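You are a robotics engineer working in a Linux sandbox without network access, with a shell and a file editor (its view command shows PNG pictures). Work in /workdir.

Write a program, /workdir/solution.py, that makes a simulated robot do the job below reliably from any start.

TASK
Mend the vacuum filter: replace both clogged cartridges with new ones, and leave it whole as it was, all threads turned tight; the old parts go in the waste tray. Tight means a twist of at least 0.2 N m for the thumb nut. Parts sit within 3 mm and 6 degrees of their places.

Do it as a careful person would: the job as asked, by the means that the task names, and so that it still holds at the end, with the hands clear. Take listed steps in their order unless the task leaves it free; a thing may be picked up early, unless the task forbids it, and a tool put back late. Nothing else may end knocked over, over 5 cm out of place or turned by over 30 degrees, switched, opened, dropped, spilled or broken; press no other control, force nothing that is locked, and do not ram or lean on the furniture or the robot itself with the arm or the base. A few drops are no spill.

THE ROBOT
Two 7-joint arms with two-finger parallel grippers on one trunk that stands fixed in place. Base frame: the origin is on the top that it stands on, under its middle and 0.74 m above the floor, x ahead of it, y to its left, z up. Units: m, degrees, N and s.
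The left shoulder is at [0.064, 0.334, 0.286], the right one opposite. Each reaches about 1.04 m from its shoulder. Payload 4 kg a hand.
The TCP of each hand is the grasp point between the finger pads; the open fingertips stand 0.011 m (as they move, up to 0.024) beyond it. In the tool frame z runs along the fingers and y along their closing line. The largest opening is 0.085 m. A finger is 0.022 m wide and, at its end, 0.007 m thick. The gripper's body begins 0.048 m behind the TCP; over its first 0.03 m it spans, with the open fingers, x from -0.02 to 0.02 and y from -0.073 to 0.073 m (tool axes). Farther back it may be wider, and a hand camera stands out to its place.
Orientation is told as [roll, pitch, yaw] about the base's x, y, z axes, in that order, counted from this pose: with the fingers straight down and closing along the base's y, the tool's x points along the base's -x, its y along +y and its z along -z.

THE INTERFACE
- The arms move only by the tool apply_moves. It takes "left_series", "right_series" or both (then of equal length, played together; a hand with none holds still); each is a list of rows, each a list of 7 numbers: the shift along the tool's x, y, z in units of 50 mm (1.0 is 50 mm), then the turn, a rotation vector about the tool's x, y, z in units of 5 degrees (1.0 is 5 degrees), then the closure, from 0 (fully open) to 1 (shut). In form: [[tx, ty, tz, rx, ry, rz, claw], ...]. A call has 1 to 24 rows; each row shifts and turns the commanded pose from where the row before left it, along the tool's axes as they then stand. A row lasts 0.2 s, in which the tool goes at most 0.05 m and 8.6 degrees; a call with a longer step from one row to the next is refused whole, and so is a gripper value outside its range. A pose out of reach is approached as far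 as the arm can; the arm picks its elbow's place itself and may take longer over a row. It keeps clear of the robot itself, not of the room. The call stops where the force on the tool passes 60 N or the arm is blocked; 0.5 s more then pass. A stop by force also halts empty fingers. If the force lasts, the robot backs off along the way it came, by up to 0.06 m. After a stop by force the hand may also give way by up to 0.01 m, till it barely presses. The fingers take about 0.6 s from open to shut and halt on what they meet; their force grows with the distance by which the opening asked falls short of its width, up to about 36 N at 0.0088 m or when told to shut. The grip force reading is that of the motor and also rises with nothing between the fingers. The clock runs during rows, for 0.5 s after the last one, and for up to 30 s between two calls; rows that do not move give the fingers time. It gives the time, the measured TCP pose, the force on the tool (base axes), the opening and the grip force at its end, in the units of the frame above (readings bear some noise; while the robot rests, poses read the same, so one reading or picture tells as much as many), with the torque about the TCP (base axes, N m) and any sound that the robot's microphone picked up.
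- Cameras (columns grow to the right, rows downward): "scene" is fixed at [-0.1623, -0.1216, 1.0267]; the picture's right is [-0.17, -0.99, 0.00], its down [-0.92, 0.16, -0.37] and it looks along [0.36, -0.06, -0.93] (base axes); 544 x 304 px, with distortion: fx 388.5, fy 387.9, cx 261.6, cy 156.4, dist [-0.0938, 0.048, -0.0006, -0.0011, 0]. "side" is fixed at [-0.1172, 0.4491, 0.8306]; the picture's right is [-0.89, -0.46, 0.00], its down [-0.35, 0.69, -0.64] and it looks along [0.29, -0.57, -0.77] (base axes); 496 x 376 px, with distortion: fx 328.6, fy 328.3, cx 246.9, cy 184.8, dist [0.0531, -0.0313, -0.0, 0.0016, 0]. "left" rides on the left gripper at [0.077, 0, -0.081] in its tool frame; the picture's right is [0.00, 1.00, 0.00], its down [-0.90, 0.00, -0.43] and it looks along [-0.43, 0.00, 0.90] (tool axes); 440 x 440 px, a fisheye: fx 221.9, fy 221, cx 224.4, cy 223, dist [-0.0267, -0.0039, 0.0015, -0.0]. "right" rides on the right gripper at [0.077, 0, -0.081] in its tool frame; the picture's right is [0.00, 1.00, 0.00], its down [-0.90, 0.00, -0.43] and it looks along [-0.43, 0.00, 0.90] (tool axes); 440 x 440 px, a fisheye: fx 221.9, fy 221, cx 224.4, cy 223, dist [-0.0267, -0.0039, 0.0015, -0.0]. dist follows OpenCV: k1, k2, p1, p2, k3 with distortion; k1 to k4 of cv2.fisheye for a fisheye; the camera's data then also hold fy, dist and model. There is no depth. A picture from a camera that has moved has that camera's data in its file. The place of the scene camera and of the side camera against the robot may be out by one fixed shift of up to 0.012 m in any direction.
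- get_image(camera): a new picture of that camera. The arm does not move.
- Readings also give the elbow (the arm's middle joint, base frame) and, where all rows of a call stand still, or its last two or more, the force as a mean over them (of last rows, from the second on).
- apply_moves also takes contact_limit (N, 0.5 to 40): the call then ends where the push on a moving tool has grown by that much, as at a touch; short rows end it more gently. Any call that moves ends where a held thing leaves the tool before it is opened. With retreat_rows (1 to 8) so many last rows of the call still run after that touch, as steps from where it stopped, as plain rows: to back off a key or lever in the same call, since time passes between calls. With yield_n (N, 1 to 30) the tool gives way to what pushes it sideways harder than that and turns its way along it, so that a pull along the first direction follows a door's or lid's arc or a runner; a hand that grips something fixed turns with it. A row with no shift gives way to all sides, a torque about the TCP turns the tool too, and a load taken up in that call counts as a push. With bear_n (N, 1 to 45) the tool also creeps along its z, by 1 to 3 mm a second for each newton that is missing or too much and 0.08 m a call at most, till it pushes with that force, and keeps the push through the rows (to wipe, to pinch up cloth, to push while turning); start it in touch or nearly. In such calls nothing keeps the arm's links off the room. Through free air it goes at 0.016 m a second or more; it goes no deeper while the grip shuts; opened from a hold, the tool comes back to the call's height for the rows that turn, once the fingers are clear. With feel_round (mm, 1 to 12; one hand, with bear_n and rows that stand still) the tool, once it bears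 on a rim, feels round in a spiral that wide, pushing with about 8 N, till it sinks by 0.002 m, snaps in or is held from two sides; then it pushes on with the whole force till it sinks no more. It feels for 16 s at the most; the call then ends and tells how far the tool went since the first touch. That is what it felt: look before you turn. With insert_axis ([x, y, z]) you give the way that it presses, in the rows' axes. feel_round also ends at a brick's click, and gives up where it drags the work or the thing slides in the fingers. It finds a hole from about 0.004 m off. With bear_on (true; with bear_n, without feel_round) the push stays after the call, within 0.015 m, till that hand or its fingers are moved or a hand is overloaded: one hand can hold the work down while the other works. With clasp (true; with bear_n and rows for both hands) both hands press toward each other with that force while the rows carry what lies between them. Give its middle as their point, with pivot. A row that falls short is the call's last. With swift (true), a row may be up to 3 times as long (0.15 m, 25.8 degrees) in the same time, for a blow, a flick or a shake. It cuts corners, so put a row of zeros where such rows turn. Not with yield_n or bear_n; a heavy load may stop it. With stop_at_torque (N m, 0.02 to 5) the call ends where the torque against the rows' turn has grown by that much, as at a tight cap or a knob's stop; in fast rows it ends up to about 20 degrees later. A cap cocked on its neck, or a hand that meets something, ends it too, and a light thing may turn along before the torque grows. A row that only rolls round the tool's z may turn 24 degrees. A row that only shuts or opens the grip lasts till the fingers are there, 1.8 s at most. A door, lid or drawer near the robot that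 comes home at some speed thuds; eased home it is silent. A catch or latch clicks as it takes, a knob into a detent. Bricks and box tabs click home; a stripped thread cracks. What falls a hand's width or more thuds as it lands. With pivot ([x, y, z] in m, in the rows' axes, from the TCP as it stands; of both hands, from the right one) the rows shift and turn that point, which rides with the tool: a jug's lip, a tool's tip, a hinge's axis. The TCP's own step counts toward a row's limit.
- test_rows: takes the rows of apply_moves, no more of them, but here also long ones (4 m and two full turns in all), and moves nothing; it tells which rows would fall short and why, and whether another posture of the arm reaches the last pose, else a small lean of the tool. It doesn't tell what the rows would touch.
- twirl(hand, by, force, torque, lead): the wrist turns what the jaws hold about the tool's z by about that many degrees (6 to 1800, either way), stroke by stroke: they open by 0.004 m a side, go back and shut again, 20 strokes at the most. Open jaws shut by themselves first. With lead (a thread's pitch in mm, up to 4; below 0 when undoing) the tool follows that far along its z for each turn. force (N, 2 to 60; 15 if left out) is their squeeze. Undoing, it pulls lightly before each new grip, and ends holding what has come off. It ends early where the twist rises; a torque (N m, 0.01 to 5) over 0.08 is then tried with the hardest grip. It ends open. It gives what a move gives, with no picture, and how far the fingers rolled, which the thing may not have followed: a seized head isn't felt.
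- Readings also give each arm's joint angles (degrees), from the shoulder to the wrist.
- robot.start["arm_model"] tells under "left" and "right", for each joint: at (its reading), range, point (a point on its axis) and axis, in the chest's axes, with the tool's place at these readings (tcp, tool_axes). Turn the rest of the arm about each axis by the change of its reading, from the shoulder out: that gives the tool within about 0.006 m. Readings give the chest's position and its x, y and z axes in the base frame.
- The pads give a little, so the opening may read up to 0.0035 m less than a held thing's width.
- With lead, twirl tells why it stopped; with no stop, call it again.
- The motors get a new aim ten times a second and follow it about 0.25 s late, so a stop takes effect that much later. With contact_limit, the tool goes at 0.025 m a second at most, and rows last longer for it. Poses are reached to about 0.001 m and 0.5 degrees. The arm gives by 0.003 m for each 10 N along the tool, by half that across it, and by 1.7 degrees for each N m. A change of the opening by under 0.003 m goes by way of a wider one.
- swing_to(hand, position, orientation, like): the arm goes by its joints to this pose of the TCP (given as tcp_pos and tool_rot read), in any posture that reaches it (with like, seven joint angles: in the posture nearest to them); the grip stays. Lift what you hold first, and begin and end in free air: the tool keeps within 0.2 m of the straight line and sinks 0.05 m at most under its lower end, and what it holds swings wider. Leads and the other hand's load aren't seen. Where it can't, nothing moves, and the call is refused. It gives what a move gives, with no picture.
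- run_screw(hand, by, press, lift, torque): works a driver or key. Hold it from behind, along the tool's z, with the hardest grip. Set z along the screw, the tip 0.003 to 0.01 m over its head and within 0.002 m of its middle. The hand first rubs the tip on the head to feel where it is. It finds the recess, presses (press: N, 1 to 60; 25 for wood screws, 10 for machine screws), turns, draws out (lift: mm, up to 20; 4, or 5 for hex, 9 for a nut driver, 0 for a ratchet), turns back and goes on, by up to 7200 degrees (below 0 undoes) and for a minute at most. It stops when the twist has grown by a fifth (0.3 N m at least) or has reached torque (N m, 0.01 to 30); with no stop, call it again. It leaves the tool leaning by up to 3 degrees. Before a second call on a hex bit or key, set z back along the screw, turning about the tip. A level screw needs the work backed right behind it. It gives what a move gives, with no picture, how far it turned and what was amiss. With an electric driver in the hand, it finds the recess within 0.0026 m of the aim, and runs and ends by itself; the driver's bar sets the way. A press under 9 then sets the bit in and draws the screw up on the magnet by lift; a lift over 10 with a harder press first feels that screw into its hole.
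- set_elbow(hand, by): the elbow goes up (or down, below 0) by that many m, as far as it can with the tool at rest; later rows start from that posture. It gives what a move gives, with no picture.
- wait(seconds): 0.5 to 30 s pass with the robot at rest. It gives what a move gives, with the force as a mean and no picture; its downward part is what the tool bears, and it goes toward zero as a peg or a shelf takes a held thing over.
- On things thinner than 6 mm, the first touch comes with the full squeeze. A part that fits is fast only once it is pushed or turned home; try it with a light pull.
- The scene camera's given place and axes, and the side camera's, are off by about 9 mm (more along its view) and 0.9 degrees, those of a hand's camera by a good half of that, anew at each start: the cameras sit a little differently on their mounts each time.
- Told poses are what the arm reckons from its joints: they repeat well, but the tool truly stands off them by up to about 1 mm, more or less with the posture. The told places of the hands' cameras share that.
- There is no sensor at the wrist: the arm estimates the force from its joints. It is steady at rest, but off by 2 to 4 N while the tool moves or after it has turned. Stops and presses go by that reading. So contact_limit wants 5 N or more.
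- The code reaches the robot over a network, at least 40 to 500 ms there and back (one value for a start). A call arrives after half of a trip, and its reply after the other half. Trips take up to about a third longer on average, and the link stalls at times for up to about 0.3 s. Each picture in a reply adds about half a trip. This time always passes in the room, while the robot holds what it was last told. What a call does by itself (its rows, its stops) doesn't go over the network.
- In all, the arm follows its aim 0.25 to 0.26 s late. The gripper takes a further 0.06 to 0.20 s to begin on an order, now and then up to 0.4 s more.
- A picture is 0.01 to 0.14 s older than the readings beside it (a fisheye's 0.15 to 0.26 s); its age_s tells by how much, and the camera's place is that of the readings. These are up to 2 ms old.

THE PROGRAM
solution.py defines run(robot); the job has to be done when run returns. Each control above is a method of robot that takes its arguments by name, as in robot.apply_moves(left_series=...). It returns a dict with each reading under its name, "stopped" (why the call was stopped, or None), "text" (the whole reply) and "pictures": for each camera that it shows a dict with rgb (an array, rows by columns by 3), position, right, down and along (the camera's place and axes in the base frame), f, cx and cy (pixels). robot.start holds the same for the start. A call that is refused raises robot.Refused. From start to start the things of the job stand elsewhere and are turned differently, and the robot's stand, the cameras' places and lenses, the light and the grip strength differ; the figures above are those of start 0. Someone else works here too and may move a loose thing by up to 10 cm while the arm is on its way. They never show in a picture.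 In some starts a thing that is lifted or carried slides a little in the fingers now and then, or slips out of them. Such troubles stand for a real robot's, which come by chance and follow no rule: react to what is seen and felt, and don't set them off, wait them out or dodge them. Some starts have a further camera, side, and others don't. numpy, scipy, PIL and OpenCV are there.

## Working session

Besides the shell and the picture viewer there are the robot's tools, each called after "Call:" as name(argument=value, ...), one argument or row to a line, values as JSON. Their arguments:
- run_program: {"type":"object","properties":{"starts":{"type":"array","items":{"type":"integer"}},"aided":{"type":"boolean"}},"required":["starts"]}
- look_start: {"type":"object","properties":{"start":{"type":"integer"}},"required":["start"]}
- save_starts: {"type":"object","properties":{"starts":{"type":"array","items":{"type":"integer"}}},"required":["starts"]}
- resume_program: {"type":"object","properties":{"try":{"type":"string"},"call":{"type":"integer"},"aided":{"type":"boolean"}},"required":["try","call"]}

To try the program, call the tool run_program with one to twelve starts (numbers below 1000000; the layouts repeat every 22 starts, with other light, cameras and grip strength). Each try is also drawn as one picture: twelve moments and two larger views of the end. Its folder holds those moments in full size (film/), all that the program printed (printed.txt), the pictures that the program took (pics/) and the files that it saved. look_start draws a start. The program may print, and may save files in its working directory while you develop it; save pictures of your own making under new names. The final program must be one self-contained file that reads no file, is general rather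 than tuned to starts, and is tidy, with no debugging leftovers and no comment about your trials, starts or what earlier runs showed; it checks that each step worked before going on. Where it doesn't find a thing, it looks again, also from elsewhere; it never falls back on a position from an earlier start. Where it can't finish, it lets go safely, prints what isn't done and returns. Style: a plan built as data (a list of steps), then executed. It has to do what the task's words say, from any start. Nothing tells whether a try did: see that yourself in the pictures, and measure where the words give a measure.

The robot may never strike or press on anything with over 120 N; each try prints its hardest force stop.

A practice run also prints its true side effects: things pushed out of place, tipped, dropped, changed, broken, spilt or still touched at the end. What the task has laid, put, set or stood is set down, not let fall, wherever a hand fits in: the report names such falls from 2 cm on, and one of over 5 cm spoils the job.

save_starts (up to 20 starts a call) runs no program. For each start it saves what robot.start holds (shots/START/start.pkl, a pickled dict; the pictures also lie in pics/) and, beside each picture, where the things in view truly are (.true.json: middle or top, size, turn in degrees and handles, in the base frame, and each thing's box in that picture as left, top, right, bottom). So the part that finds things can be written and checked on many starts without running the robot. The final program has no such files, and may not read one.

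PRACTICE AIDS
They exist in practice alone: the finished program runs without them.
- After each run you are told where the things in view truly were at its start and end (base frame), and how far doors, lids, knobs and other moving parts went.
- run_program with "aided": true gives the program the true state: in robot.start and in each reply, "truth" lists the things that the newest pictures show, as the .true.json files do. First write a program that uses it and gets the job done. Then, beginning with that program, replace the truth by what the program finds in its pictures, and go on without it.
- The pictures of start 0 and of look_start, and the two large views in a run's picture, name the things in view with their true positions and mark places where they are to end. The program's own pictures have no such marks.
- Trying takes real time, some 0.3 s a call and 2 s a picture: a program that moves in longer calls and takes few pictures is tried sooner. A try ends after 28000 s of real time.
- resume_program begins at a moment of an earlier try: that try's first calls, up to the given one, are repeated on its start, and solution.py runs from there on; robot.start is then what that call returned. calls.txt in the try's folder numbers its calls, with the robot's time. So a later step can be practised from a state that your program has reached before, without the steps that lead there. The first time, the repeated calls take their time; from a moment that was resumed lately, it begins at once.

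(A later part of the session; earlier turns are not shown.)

```bash
cd /workdir; cat src/p2_vision.py src/p3_reach.py
```

```text
# ---------------------------------------------------------------- vision

Fit = namedtuple("Fit", "pose match seen")

SLIDE_AND_TURN = np.array([[*X * 0.02, 0, 0, 0], [*Y * 0.02, 0, 0, 0], [0, 0, 0, *Z * 10]])
TILE = 0.1
MOUNT_DOUBT = np.array([0.005, 0.005, 0.005, 0.5, 0.5, 0.5])


def hull_from(eye, points):
    """The corner points on the outline of a convex piece as seen from eye, in their order."""
    rays = unit(points - eye)
    ahead = unit(rays.mean(0))
    right = unit(np.cross(ahead, X if abs(ahead[0]) < 0.7 else Y))
    plane = rays @ np.c_[right, np.cross(ahead, right)] / np.maximum(rays @ ahead, 0.05)[:, None]
    return points[cv2.convexHull(plane.astype(np.float32), returnPoints=False)[:, 0]]


def along(hull, spacing):
    """Evenly spaced points of a closed outline, and its direction at each."""
    sides = np.roll(hull, -1, 0) - hull
    ends = np.cumsum(length(sides))
    count = max(16, int(ends[-1] / spacing))
    at = (np.arange(count) + 0.5) * ends[-1] / count
    side = np.searchsorted(ends, at)
    direction = unit(sides[side])
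    return hull[side] + sides[side] - direction * (ends[side] - at)[:, None], direction


def behind(eye, hull, points, margin):
    """Which points are seen inside the outline, or within margin (radians) of it."""
    inward = unit(np.cross(hull - eye, np.roll(hull, -1, 0) - eye))
    return (unit(points - eye) @ inward.T).min(1) > -margin


def gripper_pieces(opening):
    """The gripper as its own camera sees it, in the tool frame."""
    half, tip = opening / 2, tip_reach(opening)
    finger = [np.vstack([corners((-0.011, 0.011), (half, half + 0.008), [tip]),
                         corners((-0.011, 0.011), (half, half + 0.018), [tip - 0.025, tip - 0.045])]),
              np.vstack([corners((-0.02, 0.02), (half + 0.002, half + 0.034), [tip - 0.04, tip - 0.055]),
                         corners((-0.02, 0.02), (0.006, 0.075), [-0.085])])]
    return finger + [points * [1, -1, 1] for points in finger] + [corners((-0.02, 0.03), (-0.04, 0.04), (-0.06, -0.11))]


class View:
    """One picture of a hand's camera. mount is how far that camera sits off its told place,
    or None while that isn't known."""

    def __init__(self, picture, tool, opening, mount):
        self.picture, self.tool, self.calibrated = picture, tool, mount is not None
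        self.hidden = [tool(points) for points in gripper_pieces(opening)]
        r, g, b = cv2.split(cv2.GaussianBlur(picture["rgb"].astype(np.float32), (0, 0), 0.7))
        self.light = 0.6 * r + 0.4 * g
        self.shades = {"light": 0.4 * r + 0.6 * g, "dark": -self.light, "line": -self.light,
                       "red": 0.5 * (r - 2.5 * g + 1.5 * b)}
        self.set_mount(mount if self.calibrated else np.zeros(6))

    def set_mount(self, mount):
        self.mount, self.camera = mount, self.camera_at(mount)
        self.eye = self.camera.p
        clear = np.zeros(self.light.shape, np.uint8)
        cv2.circle(clear, (round(self.picture["cx"]), round(self.picture["cy"])), round(1.03 * self.picture["f"]), 1, -1)
        for points in self.hidden:
            outline = [self.project(along(hull_from(self.eye, points), 0.003)[0]).round().astype(np.int32)]
            cv2.fillPoly(clear, outline, 0)
            cv2.polylines(clear, outline, True, 0, 7 if mount.any() else 24)
        self.clear = clear.astype(np.float32)

    def without(self, hidden):
        """The same view, blind where these convex sets of points show."""
        view = copy.copy(self)
        view.hidden = self.hidden + [np.minimum(points, [np.inf, np.inf, self.eye[2] - 0.005]) for points in hidden]
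        view.set_mount(self.mount)
        return view

    def camera_at(self, mount):
        told = Pose(self.picture["position"], np.c_[self.picture["right"], self.picture["down"], self.picture["along"]])
        return told * Pose().nudged(mount)

    def project(self, points, camera=None):
        camera = camera or self.camera
        q = (points - camera.p) @ camera.R
        off = np.hypot(q[..., 0], q[..., 1]) + 1e-12
        angle = np.arctan2(off, q[..., 2])
        scale = angle * np.polyval([*self.picture["dist"][3::-1], 1], np.minimum(angle, 1.6) ** 2) / off
        return q[..., :2] * scale[..., None] * [self.picture["f"], self.picture["fy"]] + [self.picture["cx"], self.picture["cy"]]

    @staticmethod
    def sample(image, pixels):
        grid = np.atleast_3d(pixels.T).T.astype(np.float32)
        return cv2.remap(image, grid[..., 0], grid[..., 1], cv2.INTER_LINEAR).reshape(pixels.shape[:-1])

    def shows(self, pixels):
        return self.sample(self.clear, pixels) > 0.99

    def outline(self, model, pose, spacing=0.014):
        """For each piece of a model: its shade, and those points of its outline that the other
        pieces leave free, with their pixels and outward normals."""
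        eye = pose.inverse()(self.eye)
        hulls = [hull_from(eye, piece.points) for piece in model]
        middles = pose([piece.points.mean(0) for piece in model])
        front = middles[:, 2] - 0.02 * length(middles - self.eye)
        for n, piece in enumerate(model):
            if not piece.shade:
                continue
            points, direction = along(hulls[n], spacing * (1 + (piece.shade == "line")) * length(middles[n] - self.eye))
            free = np.ones(len(points), bool)
            for k, other in enumerate(model):
                alike = other.shade == piece.shade
                if k != n and other.shade != "line" and (alike or front[k] > front[n]):
                    free &= ~behind(eye, hulls[k], points, 0.004 if alike else 0.015)
            if free.any():
                pixels = self.project(pose(points[free]))
                tangents = unit(self.project(pose(points[free] + 1e-4 * direction[free])) - pixels)
                yield piece.shade, points[free], pixels, tangents[:, ::-1] * [1, -1]

    def contrast(self, shade, pixels, normals, width=1.0):
        """How clearly an edge of this shade runs through each pixel; nan where that can't be seen."""
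        image = self.shades[shade]
        across = normals * (width + (shade == "line"))
        inner, outer = self.sample(image, pixels - across), self.sample(image, pixels + across)
        drop = 1.5 * (self.sample(image, pixels) - np.maximum(inner, outer)) if shade == "line" else inner - outer
        shown = self.shows(pixels - across) & self.shows(pixels + across)
        return np.where(shown, drop, np.nan), self.sample(self.light, pixels) + 25

    def edges(self, model, pose, reach):
        """For the visible outline of a model: its points, the nearest fitting edge within reach
        pixels of each, the outward normals and the contrasts; and the share that is in the picture."""
        steps = np.arange(-reach - 0.5, reach + 0.51, 0.5)
        found, expected = [], 0
        for shade, points, pixels, normals in self.outline(model, pose):
            expected += len(points)
            shown = self.shows(pixels + 2 * normals) & self.shows(pixels - 2 * normals)
            if not shown.any():
                continue
            points, pixels, normals = points[shown], pixels[shown], normals[shown]
            drop, light = self.contrast(shade, pixels[:, None] + steps[:, None] * normals[:, None], normals[:, None])
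            drop, each = np.nan_to_num(drop), np.arange(len(points))
            best = 1 + (drop * (1 - 0.4 * (steps / reach) ** 2))[:, 1:-1].argmax(1)
            before, peak, after = (drop[each, best + k] for k in (-1, 0, 1))
            shift = steps[best] + np.clip(0.25 * (after - before) / (2 * peak - before - after + 1e-6), -0.5, 0.5)
            found.append((points, pixels + shift[:, None] * normals, normals, peak / light[each, best]))
        if not found:
            return np.zeros((0, 3)), np.zeros((0, 2)), np.zeros((0, 2)), np.zeros(0), 0.0
        columns = [np.concatenate(column) for column in zip(*found)]
        return (*columns, len(columns[0]) / expected)


def fit(views, model, pose, freedom, reaches=(5, 3, 2), fit_mount=False):
    """Move a model, by the rows of freedom, till its outline lies on the edges in the views.
    With fit_mount the camera's seat is fitted too, and the views are left with it."""
    count, swell, match, seen = len(freedom), 0.0, 0.0, 0.0
    mount = views[0].mount.copy()
    total = np.r_[np.zeros(count + 1), mount / MOUNT_DOUBT if fit_mount else []]
    for reach in reaches:
        edges = [view.edges(model, pose, reach) for view in views]
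        contrast = np.concatenate([edge[3] for edge in edges])
        if len(contrast) < 8:
            return Fit(pose, 0.0, 0.0)

        def misses(step):
            moved = pose.nudged(step[:count] @ freedom)
            cameras = [view.camera_at(mount + step[-6:] * MOUNT_DOUBT) if fit_mount else None for view in views]
            return np.concatenate([((view.project(moved(points), camera) - pixels) * normals).sum(1)
                                   for view, camera, (points, pixels, normals, _, _) in zip(views, cameras, edges)]
                                  ) + swell + 0.05 * step[count]

        step = np.zeros(len(total))
        miss = misses(step)
        slopes = np.column_stack([(misses(probe * 1e-3) - miss) * 1e3 for probe in np.eye(len(total))])
        trust = np.clip((contrast - 0.04) / 0.12, 0, 1)
        for scale in np.linspace(0.7 * reach, 0.15 * reach + 0.2, 6):
            weighted = slopes.T * (4 * trust / (1 + ((miss + slopes @ step) / scale) ** 2) ** 2)
            step = -np.linalg.solve(weighted @ slopes + np.eye(len(total)), weighted @ miss + total)
        total += step
        pose, swell = pose.nudged(step[:count] @ freedom), swell + 0.05 * step[count]
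        if fit_mount:
            mount = mount + step[-6:] * MOUNT_DOUBT
            for view in views:
                view.set_mount(mount)
        match = np.mean(trust * np.clip(2 - abs(miss + slopes @ step) / 0.7, 0, 1))
        seen = np.mean([edge[4] for edge in edges])
    return Fit(pose, match, seen)


def scan(view, bare, model, attitudes, tiles, count=4):
    """The likeliest few poses of a model that rests in one of the attitudes on one of the tiles,
    at a place which the view bare shows."""
    guesses = []
    for tile in tiles:
        shifts = grid((-TILE / 2, TILE / 2), (-TILE / 2, TILE / 2), 0.011 * length(tile - view.eye))
        shifts = shifts[bare.shows(view.project(tile + shifts))]
        if not len(shifts):
            continue
        for attitude in attitudes:
            pose, votes = attitude.shifted(tile), []
            for shade, points, pixels, normals in view.outline(model, pose, 0.05):
                slopes = np.array([view.project(pose(points) + 1e-3 * axis) - pixels for axis in (X, Y)]) * 1e3
                moved = (pixels + np.tensordot(shifts[:, :2], slopes, 1)).astype(np.float32)
                drop, light = view.contrast(shade, moved, normals.astype(np.float32), 2.0)
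                votes.append(np.nan_to_num(np.clip(drop / light / 0.3, -0.3, 1)))
            if votes:
                score = np.hstack(votes).mean(1)
                guesses.append((score.max(), pose.shifted(shifts[score.argmax()])))
    return [pose for _, pose in sorted(guesses, key=lambda guess: -guess[0])[:count]]


# ---------------------------------------------------------------- reach and clearance

POST = [rod((0, 0, 0), (0, 0, 0.09), 0.052),
        Solid(Pose((-0.015, 0, 0.095)), (0.172, 0.058, 0.04), 0.01),
        rod((-0.008, 0, 0.1), (-0.17, 0, 0.76), 0.022),
        Solid(Pose((-0.12, 0, 0.82)), (0.14, 0.16, 0.14))]
SELF_GAP = 0.015
BLOCKED = 100.0
WAITING_BEARING = 100
SIGHT = 0.56


def tool_axes(heading, lean=0.0):
    """Fingers down, with the camera toward heading; a lean above 0 tips the fingers toward it."""
    heading, lean = np.broadcast_arrays(np.radians(heading), np.radians(lean))
    out = np.stack([np.cos(heading), np.sin(heading), 0 * heading], -1)
    c, s = np.cos(lean)[..., None], np.sin(lean)[..., None]
    return np.stack([c * out + s * Z, np.cross(out, Z), s * out - c * Z], -1)


def heading_and_lean(R):
    out = unit(np.cross(Z, R[..., 1]))
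    return bearing(out), np.degrees(np.arctan2((R[..., 2] * out).sum(-1), -R[..., 2, 2]))


def hand_balls(opening):
    """Balls (x, y, z, radius) that fill the fingers, gripper, cameras and wrist, in the tool frame."""
    half, tip = opening / 2, tip_reach(opening)
    side = np.array([[-0.006, half + 0.004, tip - 0.005, 0.005], [0.006, half + 0.004, tip - 0.005, 0.005],
                     [0, half + 0.008, tip - 0.02, 0.012], [0, half + 0.012, tip - 0.036, 0.015],
                     [0, half + 0.018, tip - 0.054, 0.02], [0, 0.034 + 0.45 * half, -0.063, 0.024],
                     [0.052, 0.024, -0.155, 0.026]])
    middle = [[0, 0, -0.085, 0.038], [0, 0, -0.125, 0.042], [0, 0, -0.165, 0.044], [0, 0, -0.205, 0.042],
              [0, 0, -0.245, 0.042], [0, 0, -0.3, 0.058], [0.08, 0, -0.088, 0.024]]
    return np.vstack([side, side * [1, -1, 1, 1], middle])


def carried(p, R, balls):
    """The middles of the balls at each of many tool poses."""
    return p[..., None, :] + np.einsum("...ij,kj->...ki", R, balls[:, :3])


def gap(solids, centres, radii):
    """The least room between the solids and each set of balls."""
    return np.min([(solid.distance(centres) - radii).min(-1) for solid in solids], 0)


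def in_sight(p, R, cells, feet):
    """For many tool poses: which cells the hand's camera sees past its fingers and the arms' columns."""
    eyes = p + R @ [0.077, 0, -0.081]
    rays = cells - eyes[:, None]
    ways = unit(rays) @ R
    seen = (ways @ [-0.43, 0, 0.9] > 0.64) & (ways[..., 0] > -0.5 * ways[..., 2]) & (length(rays) < SIGHT)
    for foot in feet:
        to_foot = (foot - eyes)[:, None, :2]
        share = np.clip((to_foot * rays[..., :2]).sum(-1) / length(rays[..., :2]) ** 2, 0, 1)
        seen &= length(share[..., None] * rays[..., :2] - to_foot) > 0.07
    return seen


class Linkage:
    """The geometry of one arm, from the model that the robot gives."""

    def __init__(self, model, chest):
        self.at, self.axes = np.array(model["at"]), unit(np.array(model["axis"]))
        self.points = np.array(model["point"]) + chest
        self.limits = np.array(model["range"])[:, 1]
        self.foot = self.points[0] * [1, 1, 0]
        self.shoulder = self.foot + Z * self.points[1, 2]
        self.upper, self.fore, self.hand = length(np.diff([*self.points[1::2], model["tcp"] + chest], axis=0))
        self.roll_sign = -np.sign(self.axes[6] @ np.array(model["tool_axes"])[:, 2])
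        aside = np.sign(self.foot[1]) * WAITING_BEARING
        self.waiting_pose = Pose(self.foot + 0.36 * tool_axes(aside)[:, 0] + 0.37 * Z, tool_axes(aside))
        self.waiting_angles = [aside * np.sign(self.axes[0, 2]), 7, 0, 89, 0, 84, 0]

    def solids(self, angles):
        """The arm as the other one has to keep clear of it."""
        moved, points, axes = Pose(), [], []
        for point, axis, change in zip(self.points, self.axes, np.array(angles) - self.at):
            points.append(moved(point))
            axes.append(moved.R @ axis)
            moved = moved * Pose(point, turn(axis, change)) * Pose(-point)
        shoulder, elbow, wrist = points[1::2]
        return [self.column(), rod(shoulder - 0.068 * axes[1], shoulder + 0.068 * axes[1], 0.05),
                rod(shoulder, elbow, 0.058), rod(elbow - 0.068 * axes[3], elbow + 0.068 * axes[3], 0.05),
                rod(elbow, wrist, 0.055), rod(wrist, wrist + (self.hand + 0.03) * unit(points[6] - wrist), 0.1)]

    def column(self):
        return rod(self.foot, self.shoulder + 0.046 * Z, 0.048)

    def posture(self, p, R):
        """For many tool poses, with the elbow up: the elbows, the wrists and the degrees to spare
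        at the tightest joint."""
        wrist = p - self.hand * R[..., 2]
        span, toward = length(wrist - self.shoulder), unit(wrist - self.shoulder)
        bend = (span ** 2 - self.upper ** 2 - self.fore ** 2) / (2 * self.upper * self.fore)
        bend = np.degrees(np.arccos(np.clip(bend, -1, 1)))
        forward = np.clip((self.upper ** 2 - self.fore ** 2 + span ** 2) / (2 * span), 0, self.upper)[..., None]
        elbow = self.shoulder + forward * toward + np.sqrt(self.upper ** 2 - forward ** 2) * unit(Z - toward * toward[..., 2:])
        nod = angle_between(wrist - elbow, R[..., 2])
        roll = bearing(np.einsum("...i,...ij->...j", wrist - elbow, R))
        aside = length((wrist - self.shoulder)[..., :2])
        spare = [self.limits[0] - 30 - abs(bearing(toward)), self.limits[3] - bend, bend - 18, (aside - 0.15) * 200,
                 self.limits[5] - nod, nod - 15, self.limits[6] - 15 - abs(roll)]
        return elbow, wrist, np.min(spare, 0)

    def strain(self, p, R, balls, things, robot):
        """How cramped many tool poses are: 0 with room to spare, BLOCKED or more out of reach or touching."""
        elbow, wrist, spare = self.posture(p, R)
        share = np.linspace(0, 1, 6)[:, None]
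        links = np.concatenate([elbow[..., None, :] + share * (end - elbow)[..., None, :]
                                for end in (wrist, self.shoulder)], -2)
        hand = carried(p, R, balls)
        gaps = ([gap([solid], hand, balls[:, 3] + 0.003) for solid in things]
                + [gap([solid], hand, balls[:, 3] + SELF_GAP) for solid in robot + [self.column()]]
                + [gap(things + robot, links, 0.055 + SELF_GAP)])
        want = np.maximum(1 - np.array([*np.array(gaps) / 0.025, (spare - 2) / 15]), 0)
        return (want ** 2).sum(0) + np.where(want.max(0) > 1, BLOCKED * want.max(0), 0)

    def way(self, start, goal, roll, inner, rise, haste):
        """Tool poses from start to goal. The wrist goes straight, but no nearer than inner to the arm's
        foot, and higher by rise. The hand turns early or late, by haste, and so that the last joint,
        which reads roll, does not pass its stop."""
        ends, rests = [], []
        for pose in (start, goal):
            heading, lean = heading_and_lean(pose.R)
            wrist = pose.p - self.hand * pose.R[:, 2] - self.foot
            ends.append([length(wrist[:2]), bearing(wrist), pose.p[2], wrap(heading - bearing(wrist)), lean])
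            rests.append(Rotation.from_matrix(tool_axes(heading, lean).T @ pose.R).as_rotvec())
        radius, around, height, twist, lean = np.array(ends).T
        twist[0] = roll * self.roll_sign + wrap(twist[0] - roll * self.roll_sign)

        def between(pair, share):
            return pair[0] + np.multiply.outer(share, pair[1] - pair[0])

        def arch(share):
            return np.minimum(2.5 * np.sin(np.pi * share), 1)

        fine, swing = np.linspace(0, 1, 200), np.radians(np.clip(abs(around[1] - around[0]), 1, 150))
        straight = radius.prod() * np.sin(swing) / (radius[0] * np.sin(fine * swing) + radius[1] * np.sin((1 - fine) * swing))
        least = np.minimum(straight, inner)
        track = np.maximum(straight, least + arch(fine) * (inner - least))[:, None] * tool_axes(between(around, fine))[..., 0]
        gone = np.r_[0, np.cumsum(length(np.diff(track, axis=0)) + 1e-5)]
        share = np.linspace(0, 1, 33)
        track = np.column_stack([np.interp(share * gone[-1], gone, column) for column in track.T])
        R = tool_axes(bearing(track) + between(twist, share ** haste), between(lean, share ** haste))
        R = R @ Rotation.from_rotvec(between(rests, share)).as_matrix()
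        p = self.foot + track + self.hand * R[..., 2]
        p[:, 2] = between(height, share) + rise * arch(share)
        return p, R


def rows_along(p, R, claw, stride=0.048, swing=8.4):
    """Rows for apply_moves that follow the poses, each at most stride long and swing wide."""
    turns = Rotation.from_matrix(R)
    steps = (turns[:-1].inv() * turns[1:]).as_rotvec(degrees=True)
    effort = np.r_[0, np.cumsum(np.maximum(length(np.diff(p, axis=0)) / stride, length(steps) / swing) + 1e-6)]
    at = np.interp(np.linspace(0, effort[-1], int(np.ceil(effort[-1])) + 1), effort, np.arange(len(p)))
    index = np.minimum(at.astype(int), len(p) - 2)
    poses = [Pose(p[i] + share * (p[i + 1] - p[i]), R[i] @ turn(steps[i], share)) for i, share in zip(index, at - index)]
    moves = [a.inverse() * b for a, b in zip(poses, poses[1:])]
    return [np.r_[move.p / 0.05, Rotation.from_matrix(move.R).as_rotvec(degrees=True) / 5, claw].tolist() for move in moves]
```

```bash
cd /workdir; cat src/p4_arm.py src/p5_bench.py
```

```text
# ---------------------------------------------------------------- the arms

WIDE_OPEN = 0.085
GRIP_SLACK = 0.006
TOUCH = 6.0


class Mishap(Exception):
    """Something went otherwise than meant; the step may be tried again from where things stand."""


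class Arm:
    """One arm's controls. load is the thing in its fingers."""

    def __init__(self, robot, side, readings):
        self.robot, self.side, self.readings = robot, side, readings
        self.linkage = Linkage(robot.start["arm_model"][side], np.array(robot.start["chest position"]))
        self.claw, self.mount, self.load = 0.0, None, None

    def read(self, name):
        return np.array(self.readings[f"{self.side}_{name}"])

    @property
    def pose(self):
        return Pose(self.read("tcp_pos"), Rotation.from_euler("xyz", self.read("tool_rot"), degrees=True).as_matrix() @ FINGERS_DOWN)

    def call(self, control, **arguments):
        try:
            reply = getattr(self.robot, control)(**arguments)
        except self.robot.Refused as refusal:
            raise Mishap(f"{control} was refused: {refusal}") from refusal
        self.readings.update(reply)
        if self.load and self.read("opening") < self.load.width - GRIP_SLACK:
            thing = self.let_go()
            thing.lost = thing.fallen = True
            raise Mishap(f"{thing.name} slipped out of the fingers")
        return reply

    def play(self, rows, **limits):
        """Run the rows; tell whether one of the limits ended them."""
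        for first in range(0, len(rows), 24):
            stopped = self.call("apply_moves", **{f"{self.side}_series": rows[first:first + 24]}, **limits)["stopped"]
            if stopped and not limits:
                raise Mishap(f"the {self.side} arm was stopped: {stopped}")
            if stopped:
                return True
        return False

    def still(self, count=1):
        return [[0.0] * 6 + [self.claw]] * count

    def line(self, goal, stride=0.03, **limits):
        here = self.pose
        return self.play(rows_along(np.array([here.p, goal.p]), np.array([here.R, goal.R]), self.claw, stride), **limits)

    def settle(self, goal):
        """Take out the small error that a move leaves."""
        for _ in range(3):
            if length(self.pose.p - goal.p) > 0.0003 or angle_between(self.pose.R.T, goal.R.T).max() > 0.2:
                self.line(goal)

    def feel_way(self, goal, stride):
        """Go straight toward goal; tell whether something is in the way. The force reading is rough,
        so a touch counts only when it is felt twice at one place."""
        touch = None
        for _ in range(8):
            if not self.line(goal, stride, contact_limit=TOUCH):
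                return False
            if touch is not None and abs(self.pose.p[2] - touch) < 0.0006:
                break
            touch = self.pose.p[2]
        return True

    def raise_elbow(self):
        sag = self.linkage.posture(self.pose.p, self.pose.R)[0][2] - self.read("elbow")[2]
        if sag > 0.015:
            self.call("set_elbow", hand=self.side, by=float(sag))

    def open_to(self, opening):
        self.claw = float(np.clip(1 - opening / WIDE_OPEN, 0, 1))
        self.play(self.still(2))

    def take_up(self, thing):
        """Shut the fingers on a thing, which they centre between them."""
        self.open_to(0.0)
        if abs(self.read("opening") - thing.width) > GRIP_SLACK:
            self.open_to(thing.width + 0.024)
            thing.lost = thing.fallen = thing.on is None
            raise Mishap(f"the fingers did not find {thing.name}")
        thing.put(thing.pose, self)
        thing.local.p[1] = 0.0
        self.load, thing.fallen = thing, False

    def let_go(self, bearer=None):
        thing, self.load = self.load, None
        thing.put(thing.pose, bearer)
        return thing

    def twirl(self, by, **settings):
        """Turn a nut; tell how far the fingers rolled, and why they stopped if they did."""
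        reply = self.call("twirl", hand=self.side, by=by, lead=float(np.sign(by)) * PITCH_MM, **settings)
        self.claw = float(1 - self.read("opening") / WIDE_OPEN)
        return abs(reply["fingers rolled"]), reply["stopped"] or ""

    def twist(self):
        """The torque against a clockwise turn, as a mean of several readings."""
        return np.mean([self.call("wait", seconds=0.5)[f"{self.side}_ft_torque"][2] for _ in range(4)])

    def snap(self):
        self.call("wait", seconds=0.5)
        picture = self.call("get_image", camera=self.side)["pictures"][self.side]
        return View(dict(picture, side=self.side), self.pose, self.read("opening"), self.mount)


# ---------------------------------------------------------------- what is known of the bench

AREA = ((-0.1, 0.5), (-0.5, 0.5))
GOOD_MATCH, FAIR_MATCH = 0.55, 0.35
MOVED = 0.008

# Spots on a bearer (None for the bench), and what speaks against each.
Places = namedtuple("Places", "bearer spots cost")


class Thing:
    """A thing and where it is. local is its pose on what bears it: a thing, an arm or the bench (None).
    It is lost while its place isn't known, fallen while it may lie any way up, slid while it sits
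    askew in the fingers, and settled once it has been put down and checked."""

    def __init__(self, name, kind, slot):
        self.name, self.kind, self.slot = name, kind, slot
        self.round, self.width, self.height = len(kind.yaws) == 1, kind.size[1], kind.size[2]
        self.on, self.local = None, None
        self.lost, self.fallen, self.slid, self.settled = True, False, False, False

    def put(self, pose, on=None):
        self.on, self.local = on, on.pose.inverse() * pose if on else pose
        self.lost = self.slid = False

    @property
    def pose(self):
        return self.on.pose * self.local if self.on else self.local

    @property
    def middle(self):
        return self.pose(self.height / 2 * Z)

    def solids(self):
        return [solid.moved(self.pose) for solid in self.kind.body]

    def levels(self):
        """The heights of its lowest and highest points."""
        heights = np.vstack([solid.points() for solid in self.solids()])[:, 2]
        return heights.min(), heights.max()

    def balls(self, grip):
        """Balls that fill it, in the frame of a tool that holds it at the pose grip."""
        if self.round:
            middles, radius = corners([0], [0], (self.height / 4, self.height * 3 / 4)), np.hypot(self.width / 2, self.height / 4)
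        else:
            middles, radius = corners(np.linspace(-0.46, 0.46, 12) * self.kind.size[0], [0], [self.height / 2]), 0.64 * self.width
        return np.c_[grip(middles), np.full(len(middles), radius)]

    def attitudes(self):
        """The ways in which it may rest on the bench."""
        return [flat(0, 0, yaw) for yaw in self.kind.yaws]


class Bench:
    def __init__(self, stand):
        self.things = {name: Thing(name, *entry) for name, entry in INVENTORY.items()}
        self.manifold, self.leaflet, self.tray = (self.things[name] for name in ("manifold", "leaflet", "tray"))
        self.stand, self.wall = stand, 0.42
        for thing in self.things.values():
            if thing.slot and thing.kind is not FRESH:
                self.seat(thing)

    def seat(self, thing):
        thing.on, thing.local, thing.lost = self.manifold, Pose([thing.slot.x, 0, thing.slot.home]), False

    def others(self, but=None):
        """The things that stand at known places."""
        return [thing for thing in self.things.values() if thing is not but and not thing.lost
                and not isinstance(thing.on, Arm) and not (thing.on and thing.on.lost)]

    def solids(self, but=None):
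        return [solid for thing in self.others(but) for solid in thing.solids()]

    def room(self):
        """The bench top, and the bounds to keep within: the wall behind the leaflet, and more
        distance from it beside the bench, where no camera has checked."""
        return [Solid(Pose(-Z), (4, 4, 2)), Solid(Pose((self.wall + 1) * X), (2, 4, 4)), Solid(Pose(-1.3 * X), (2, 4, 4)),
                *(Solid(Pose([max(self.wall - 0.065, 0.385) + 1, side * 1.4, 0]), (2, 2, 4)) for side in ENDS)]

    def top(self):
        """The space over the part of the bench that lies between the arms' feet and the wall."""
        return standing((self.wall - 0.04, 0.68, 0.2), x=self.wall / 2 - 0.02)

    def model(self, thing):
        """A thing's outline; the manifold's includes its nuts and yoke, and is hidden by its cartridges."""
        riders = [part for part in self.things.values() if part.on is thing is self.manifold and part.kind is not BOWL]
        return thing.kind.outline + [
            Piece(part.local(piece.points), piece.shade if part.kind in (NUT, YOKE) else None) for part in riders
            for piece in (part.kind.outline if part.kind is not FRESH else CLOGGED.outline)]

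    def blockers(self, thing):
        """The solids that may hide a thing."""
        return self.stand + [solid for other in self.others(thing) if not other.on is thing is self.manifold for solid in other.solids()]

    def bare(self, view, thing):
        """The view, where it shows the bare bench or the thing."""
        return view.without([solid.points() for solid in self.blockers(thing)])

    def single_out(self, view, thing, pose=None):
        """The view without what could hide a thing, were it at pose, or be taken for it."""
        others = [other for other in self.others(thing) if not other.on is thing is self.manifold]
        hidden = [other.pose(piece.points) for other in others for piece in other.kind.outline
                  if piece.shade == thing.kind.outline[-1].shade]
        if isinstance(thing.on, Arm):
            hidden += [solid.points() for solid in POST[:3]]
        elif pose or not thing.on:
            sight_line = np.linspace(view.eye, (pose or thing.pose)(thing.height / 2 * Z), 30)
            hidden += [solid.points() for solid in self.blockers(thing) if solid.distance(sight_line).min() < length(thing.kind.size) / 2]
        return view.without(hidden)

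    def measure(self, view, thing):
        return fit([self.single_out(view, thing)], self.model(thing), thing.pose, SLIDE_AND_TURN)

    def detect(self, view, thing, within=np.inf):
        """Search a view for a thing, within some distance of where it was; note its place if it shows."""
        tiles = grid(*AREA, TILE)
        tiles = tiles[length(tiles - view.eye) < 0.68]
        if thing.local:
            tiles = tiles[length((tiles - thing.pose.p)[:, :2]) < within + TILE / 2]
        model = self.model(thing)
        guesses = scan(view, self.bare(view, thing), [piece for piece in model if piece.shade], thing.attitudes(), tiles)
        fits = [fit([self.single_out(view, thing, guess)], model, guess, SLIDE_AND_TURN, (6, 4, 3, 2), not view.calibrated)
                for guess in guesses]
        fits = [found for found in fits if found.match > GOOD_MATCH and found.seen > 0.7]
        if not fits:
            return False
        pose = max(fits, key=lambda found: found.match * found.seen).pose
        if thing.local and not thing.round and abs(wrap(pose.yaw - thing.pose.yaw)) > 90:
            pose = pose * flat(0, 0, 180)
        thing.put(pose)
        return True

    def notice(self, view):
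        """Follow any thing that the view shows to have been moved; tell which."""
        moved = []
        for thing in self.others():
            if thing.on or length(thing.middle - view.eye) > 0.5:
                continue
            before, found = thing.pose, self.measure(view, thing)
            gone = found.seen > 0.6 and (found.match < FAIR_MATCH or length(found.pose.p - before.p) > MOVED)
            if gone and self.detect(view, thing, 0.12) and length(thing.pose.p - before.p) > MOVED:
                moved.append(thing.name)
        return moved

    def sight(self, view, thing):
        """Take a thing's exact place from a close view of it."""
        before, found = thing.pose, self.measure(view, thing)
        if found.match > GOOD_MATCH or (found.match > FAIR_MATCH and not self.detect(view, thing, 0.12)):
            thing.put(found.pose, thing.on)
        elif not self.detect(view, thing, 0.12):
            thing.lost = True
            raise Mishap(f"{thing.name} is not where it was")
        if length(thing.pose.p - before.p) > MOVED:
            raise Mishap(f"{thing.name} has been moved")

    def check_grip(self, view, thing):
        """See how a thing sits in the fingers, and whether it has slid there."""
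        ahead = np.cross(Z, view.tool.R[:, 1])
        freedom = np.array([[*ahead * 0.02, 0, 0, 0]]) if thing.round else SLIDE_AND_TURN
        found = fit([self.single_out(view, thing)], thing.kind.outline, thing.pose, freedom, (8, 5, 3, 2))
        if found.seen < 0.15:
            return
        if found.match < FAIR_MATCH or length(found.pose.p - thing.pose.p) > 0.002:
            thing.slid = True
        else:
            thing.put(found.pose, thing.on)

    def places(self, thing, bearer):
        """Where the foot of a thing could go on a bearer."""
        if bearer is self.manifold:
            return Places(bearer, bearer.pose([[thing.slot.x, 0, thing.slot.home]]), np.zeros(1))
        if bearer is self.tray:
            return Places(bearer, bearer.pose(corners((-0.04, 0.04), (-0.018, 0, 0.018), [TRAY_FLOOR])), np.zeros(6))
        spots = grid((0.02, self.wall - 0.06), (-0.32, 0.32), 0.016)
        taken = self.stand + self.solids(thing) + [standing(TRAY.size).moved(self.tray.pose)]
        spots = spots[gap(taken, spots[:, None] + 0.01 * Z, 0) > thing.width / 2 + 0.008]
        return Places(None, spots, 3 * length(spots - thing.middle * [1, 1, 0]))
```

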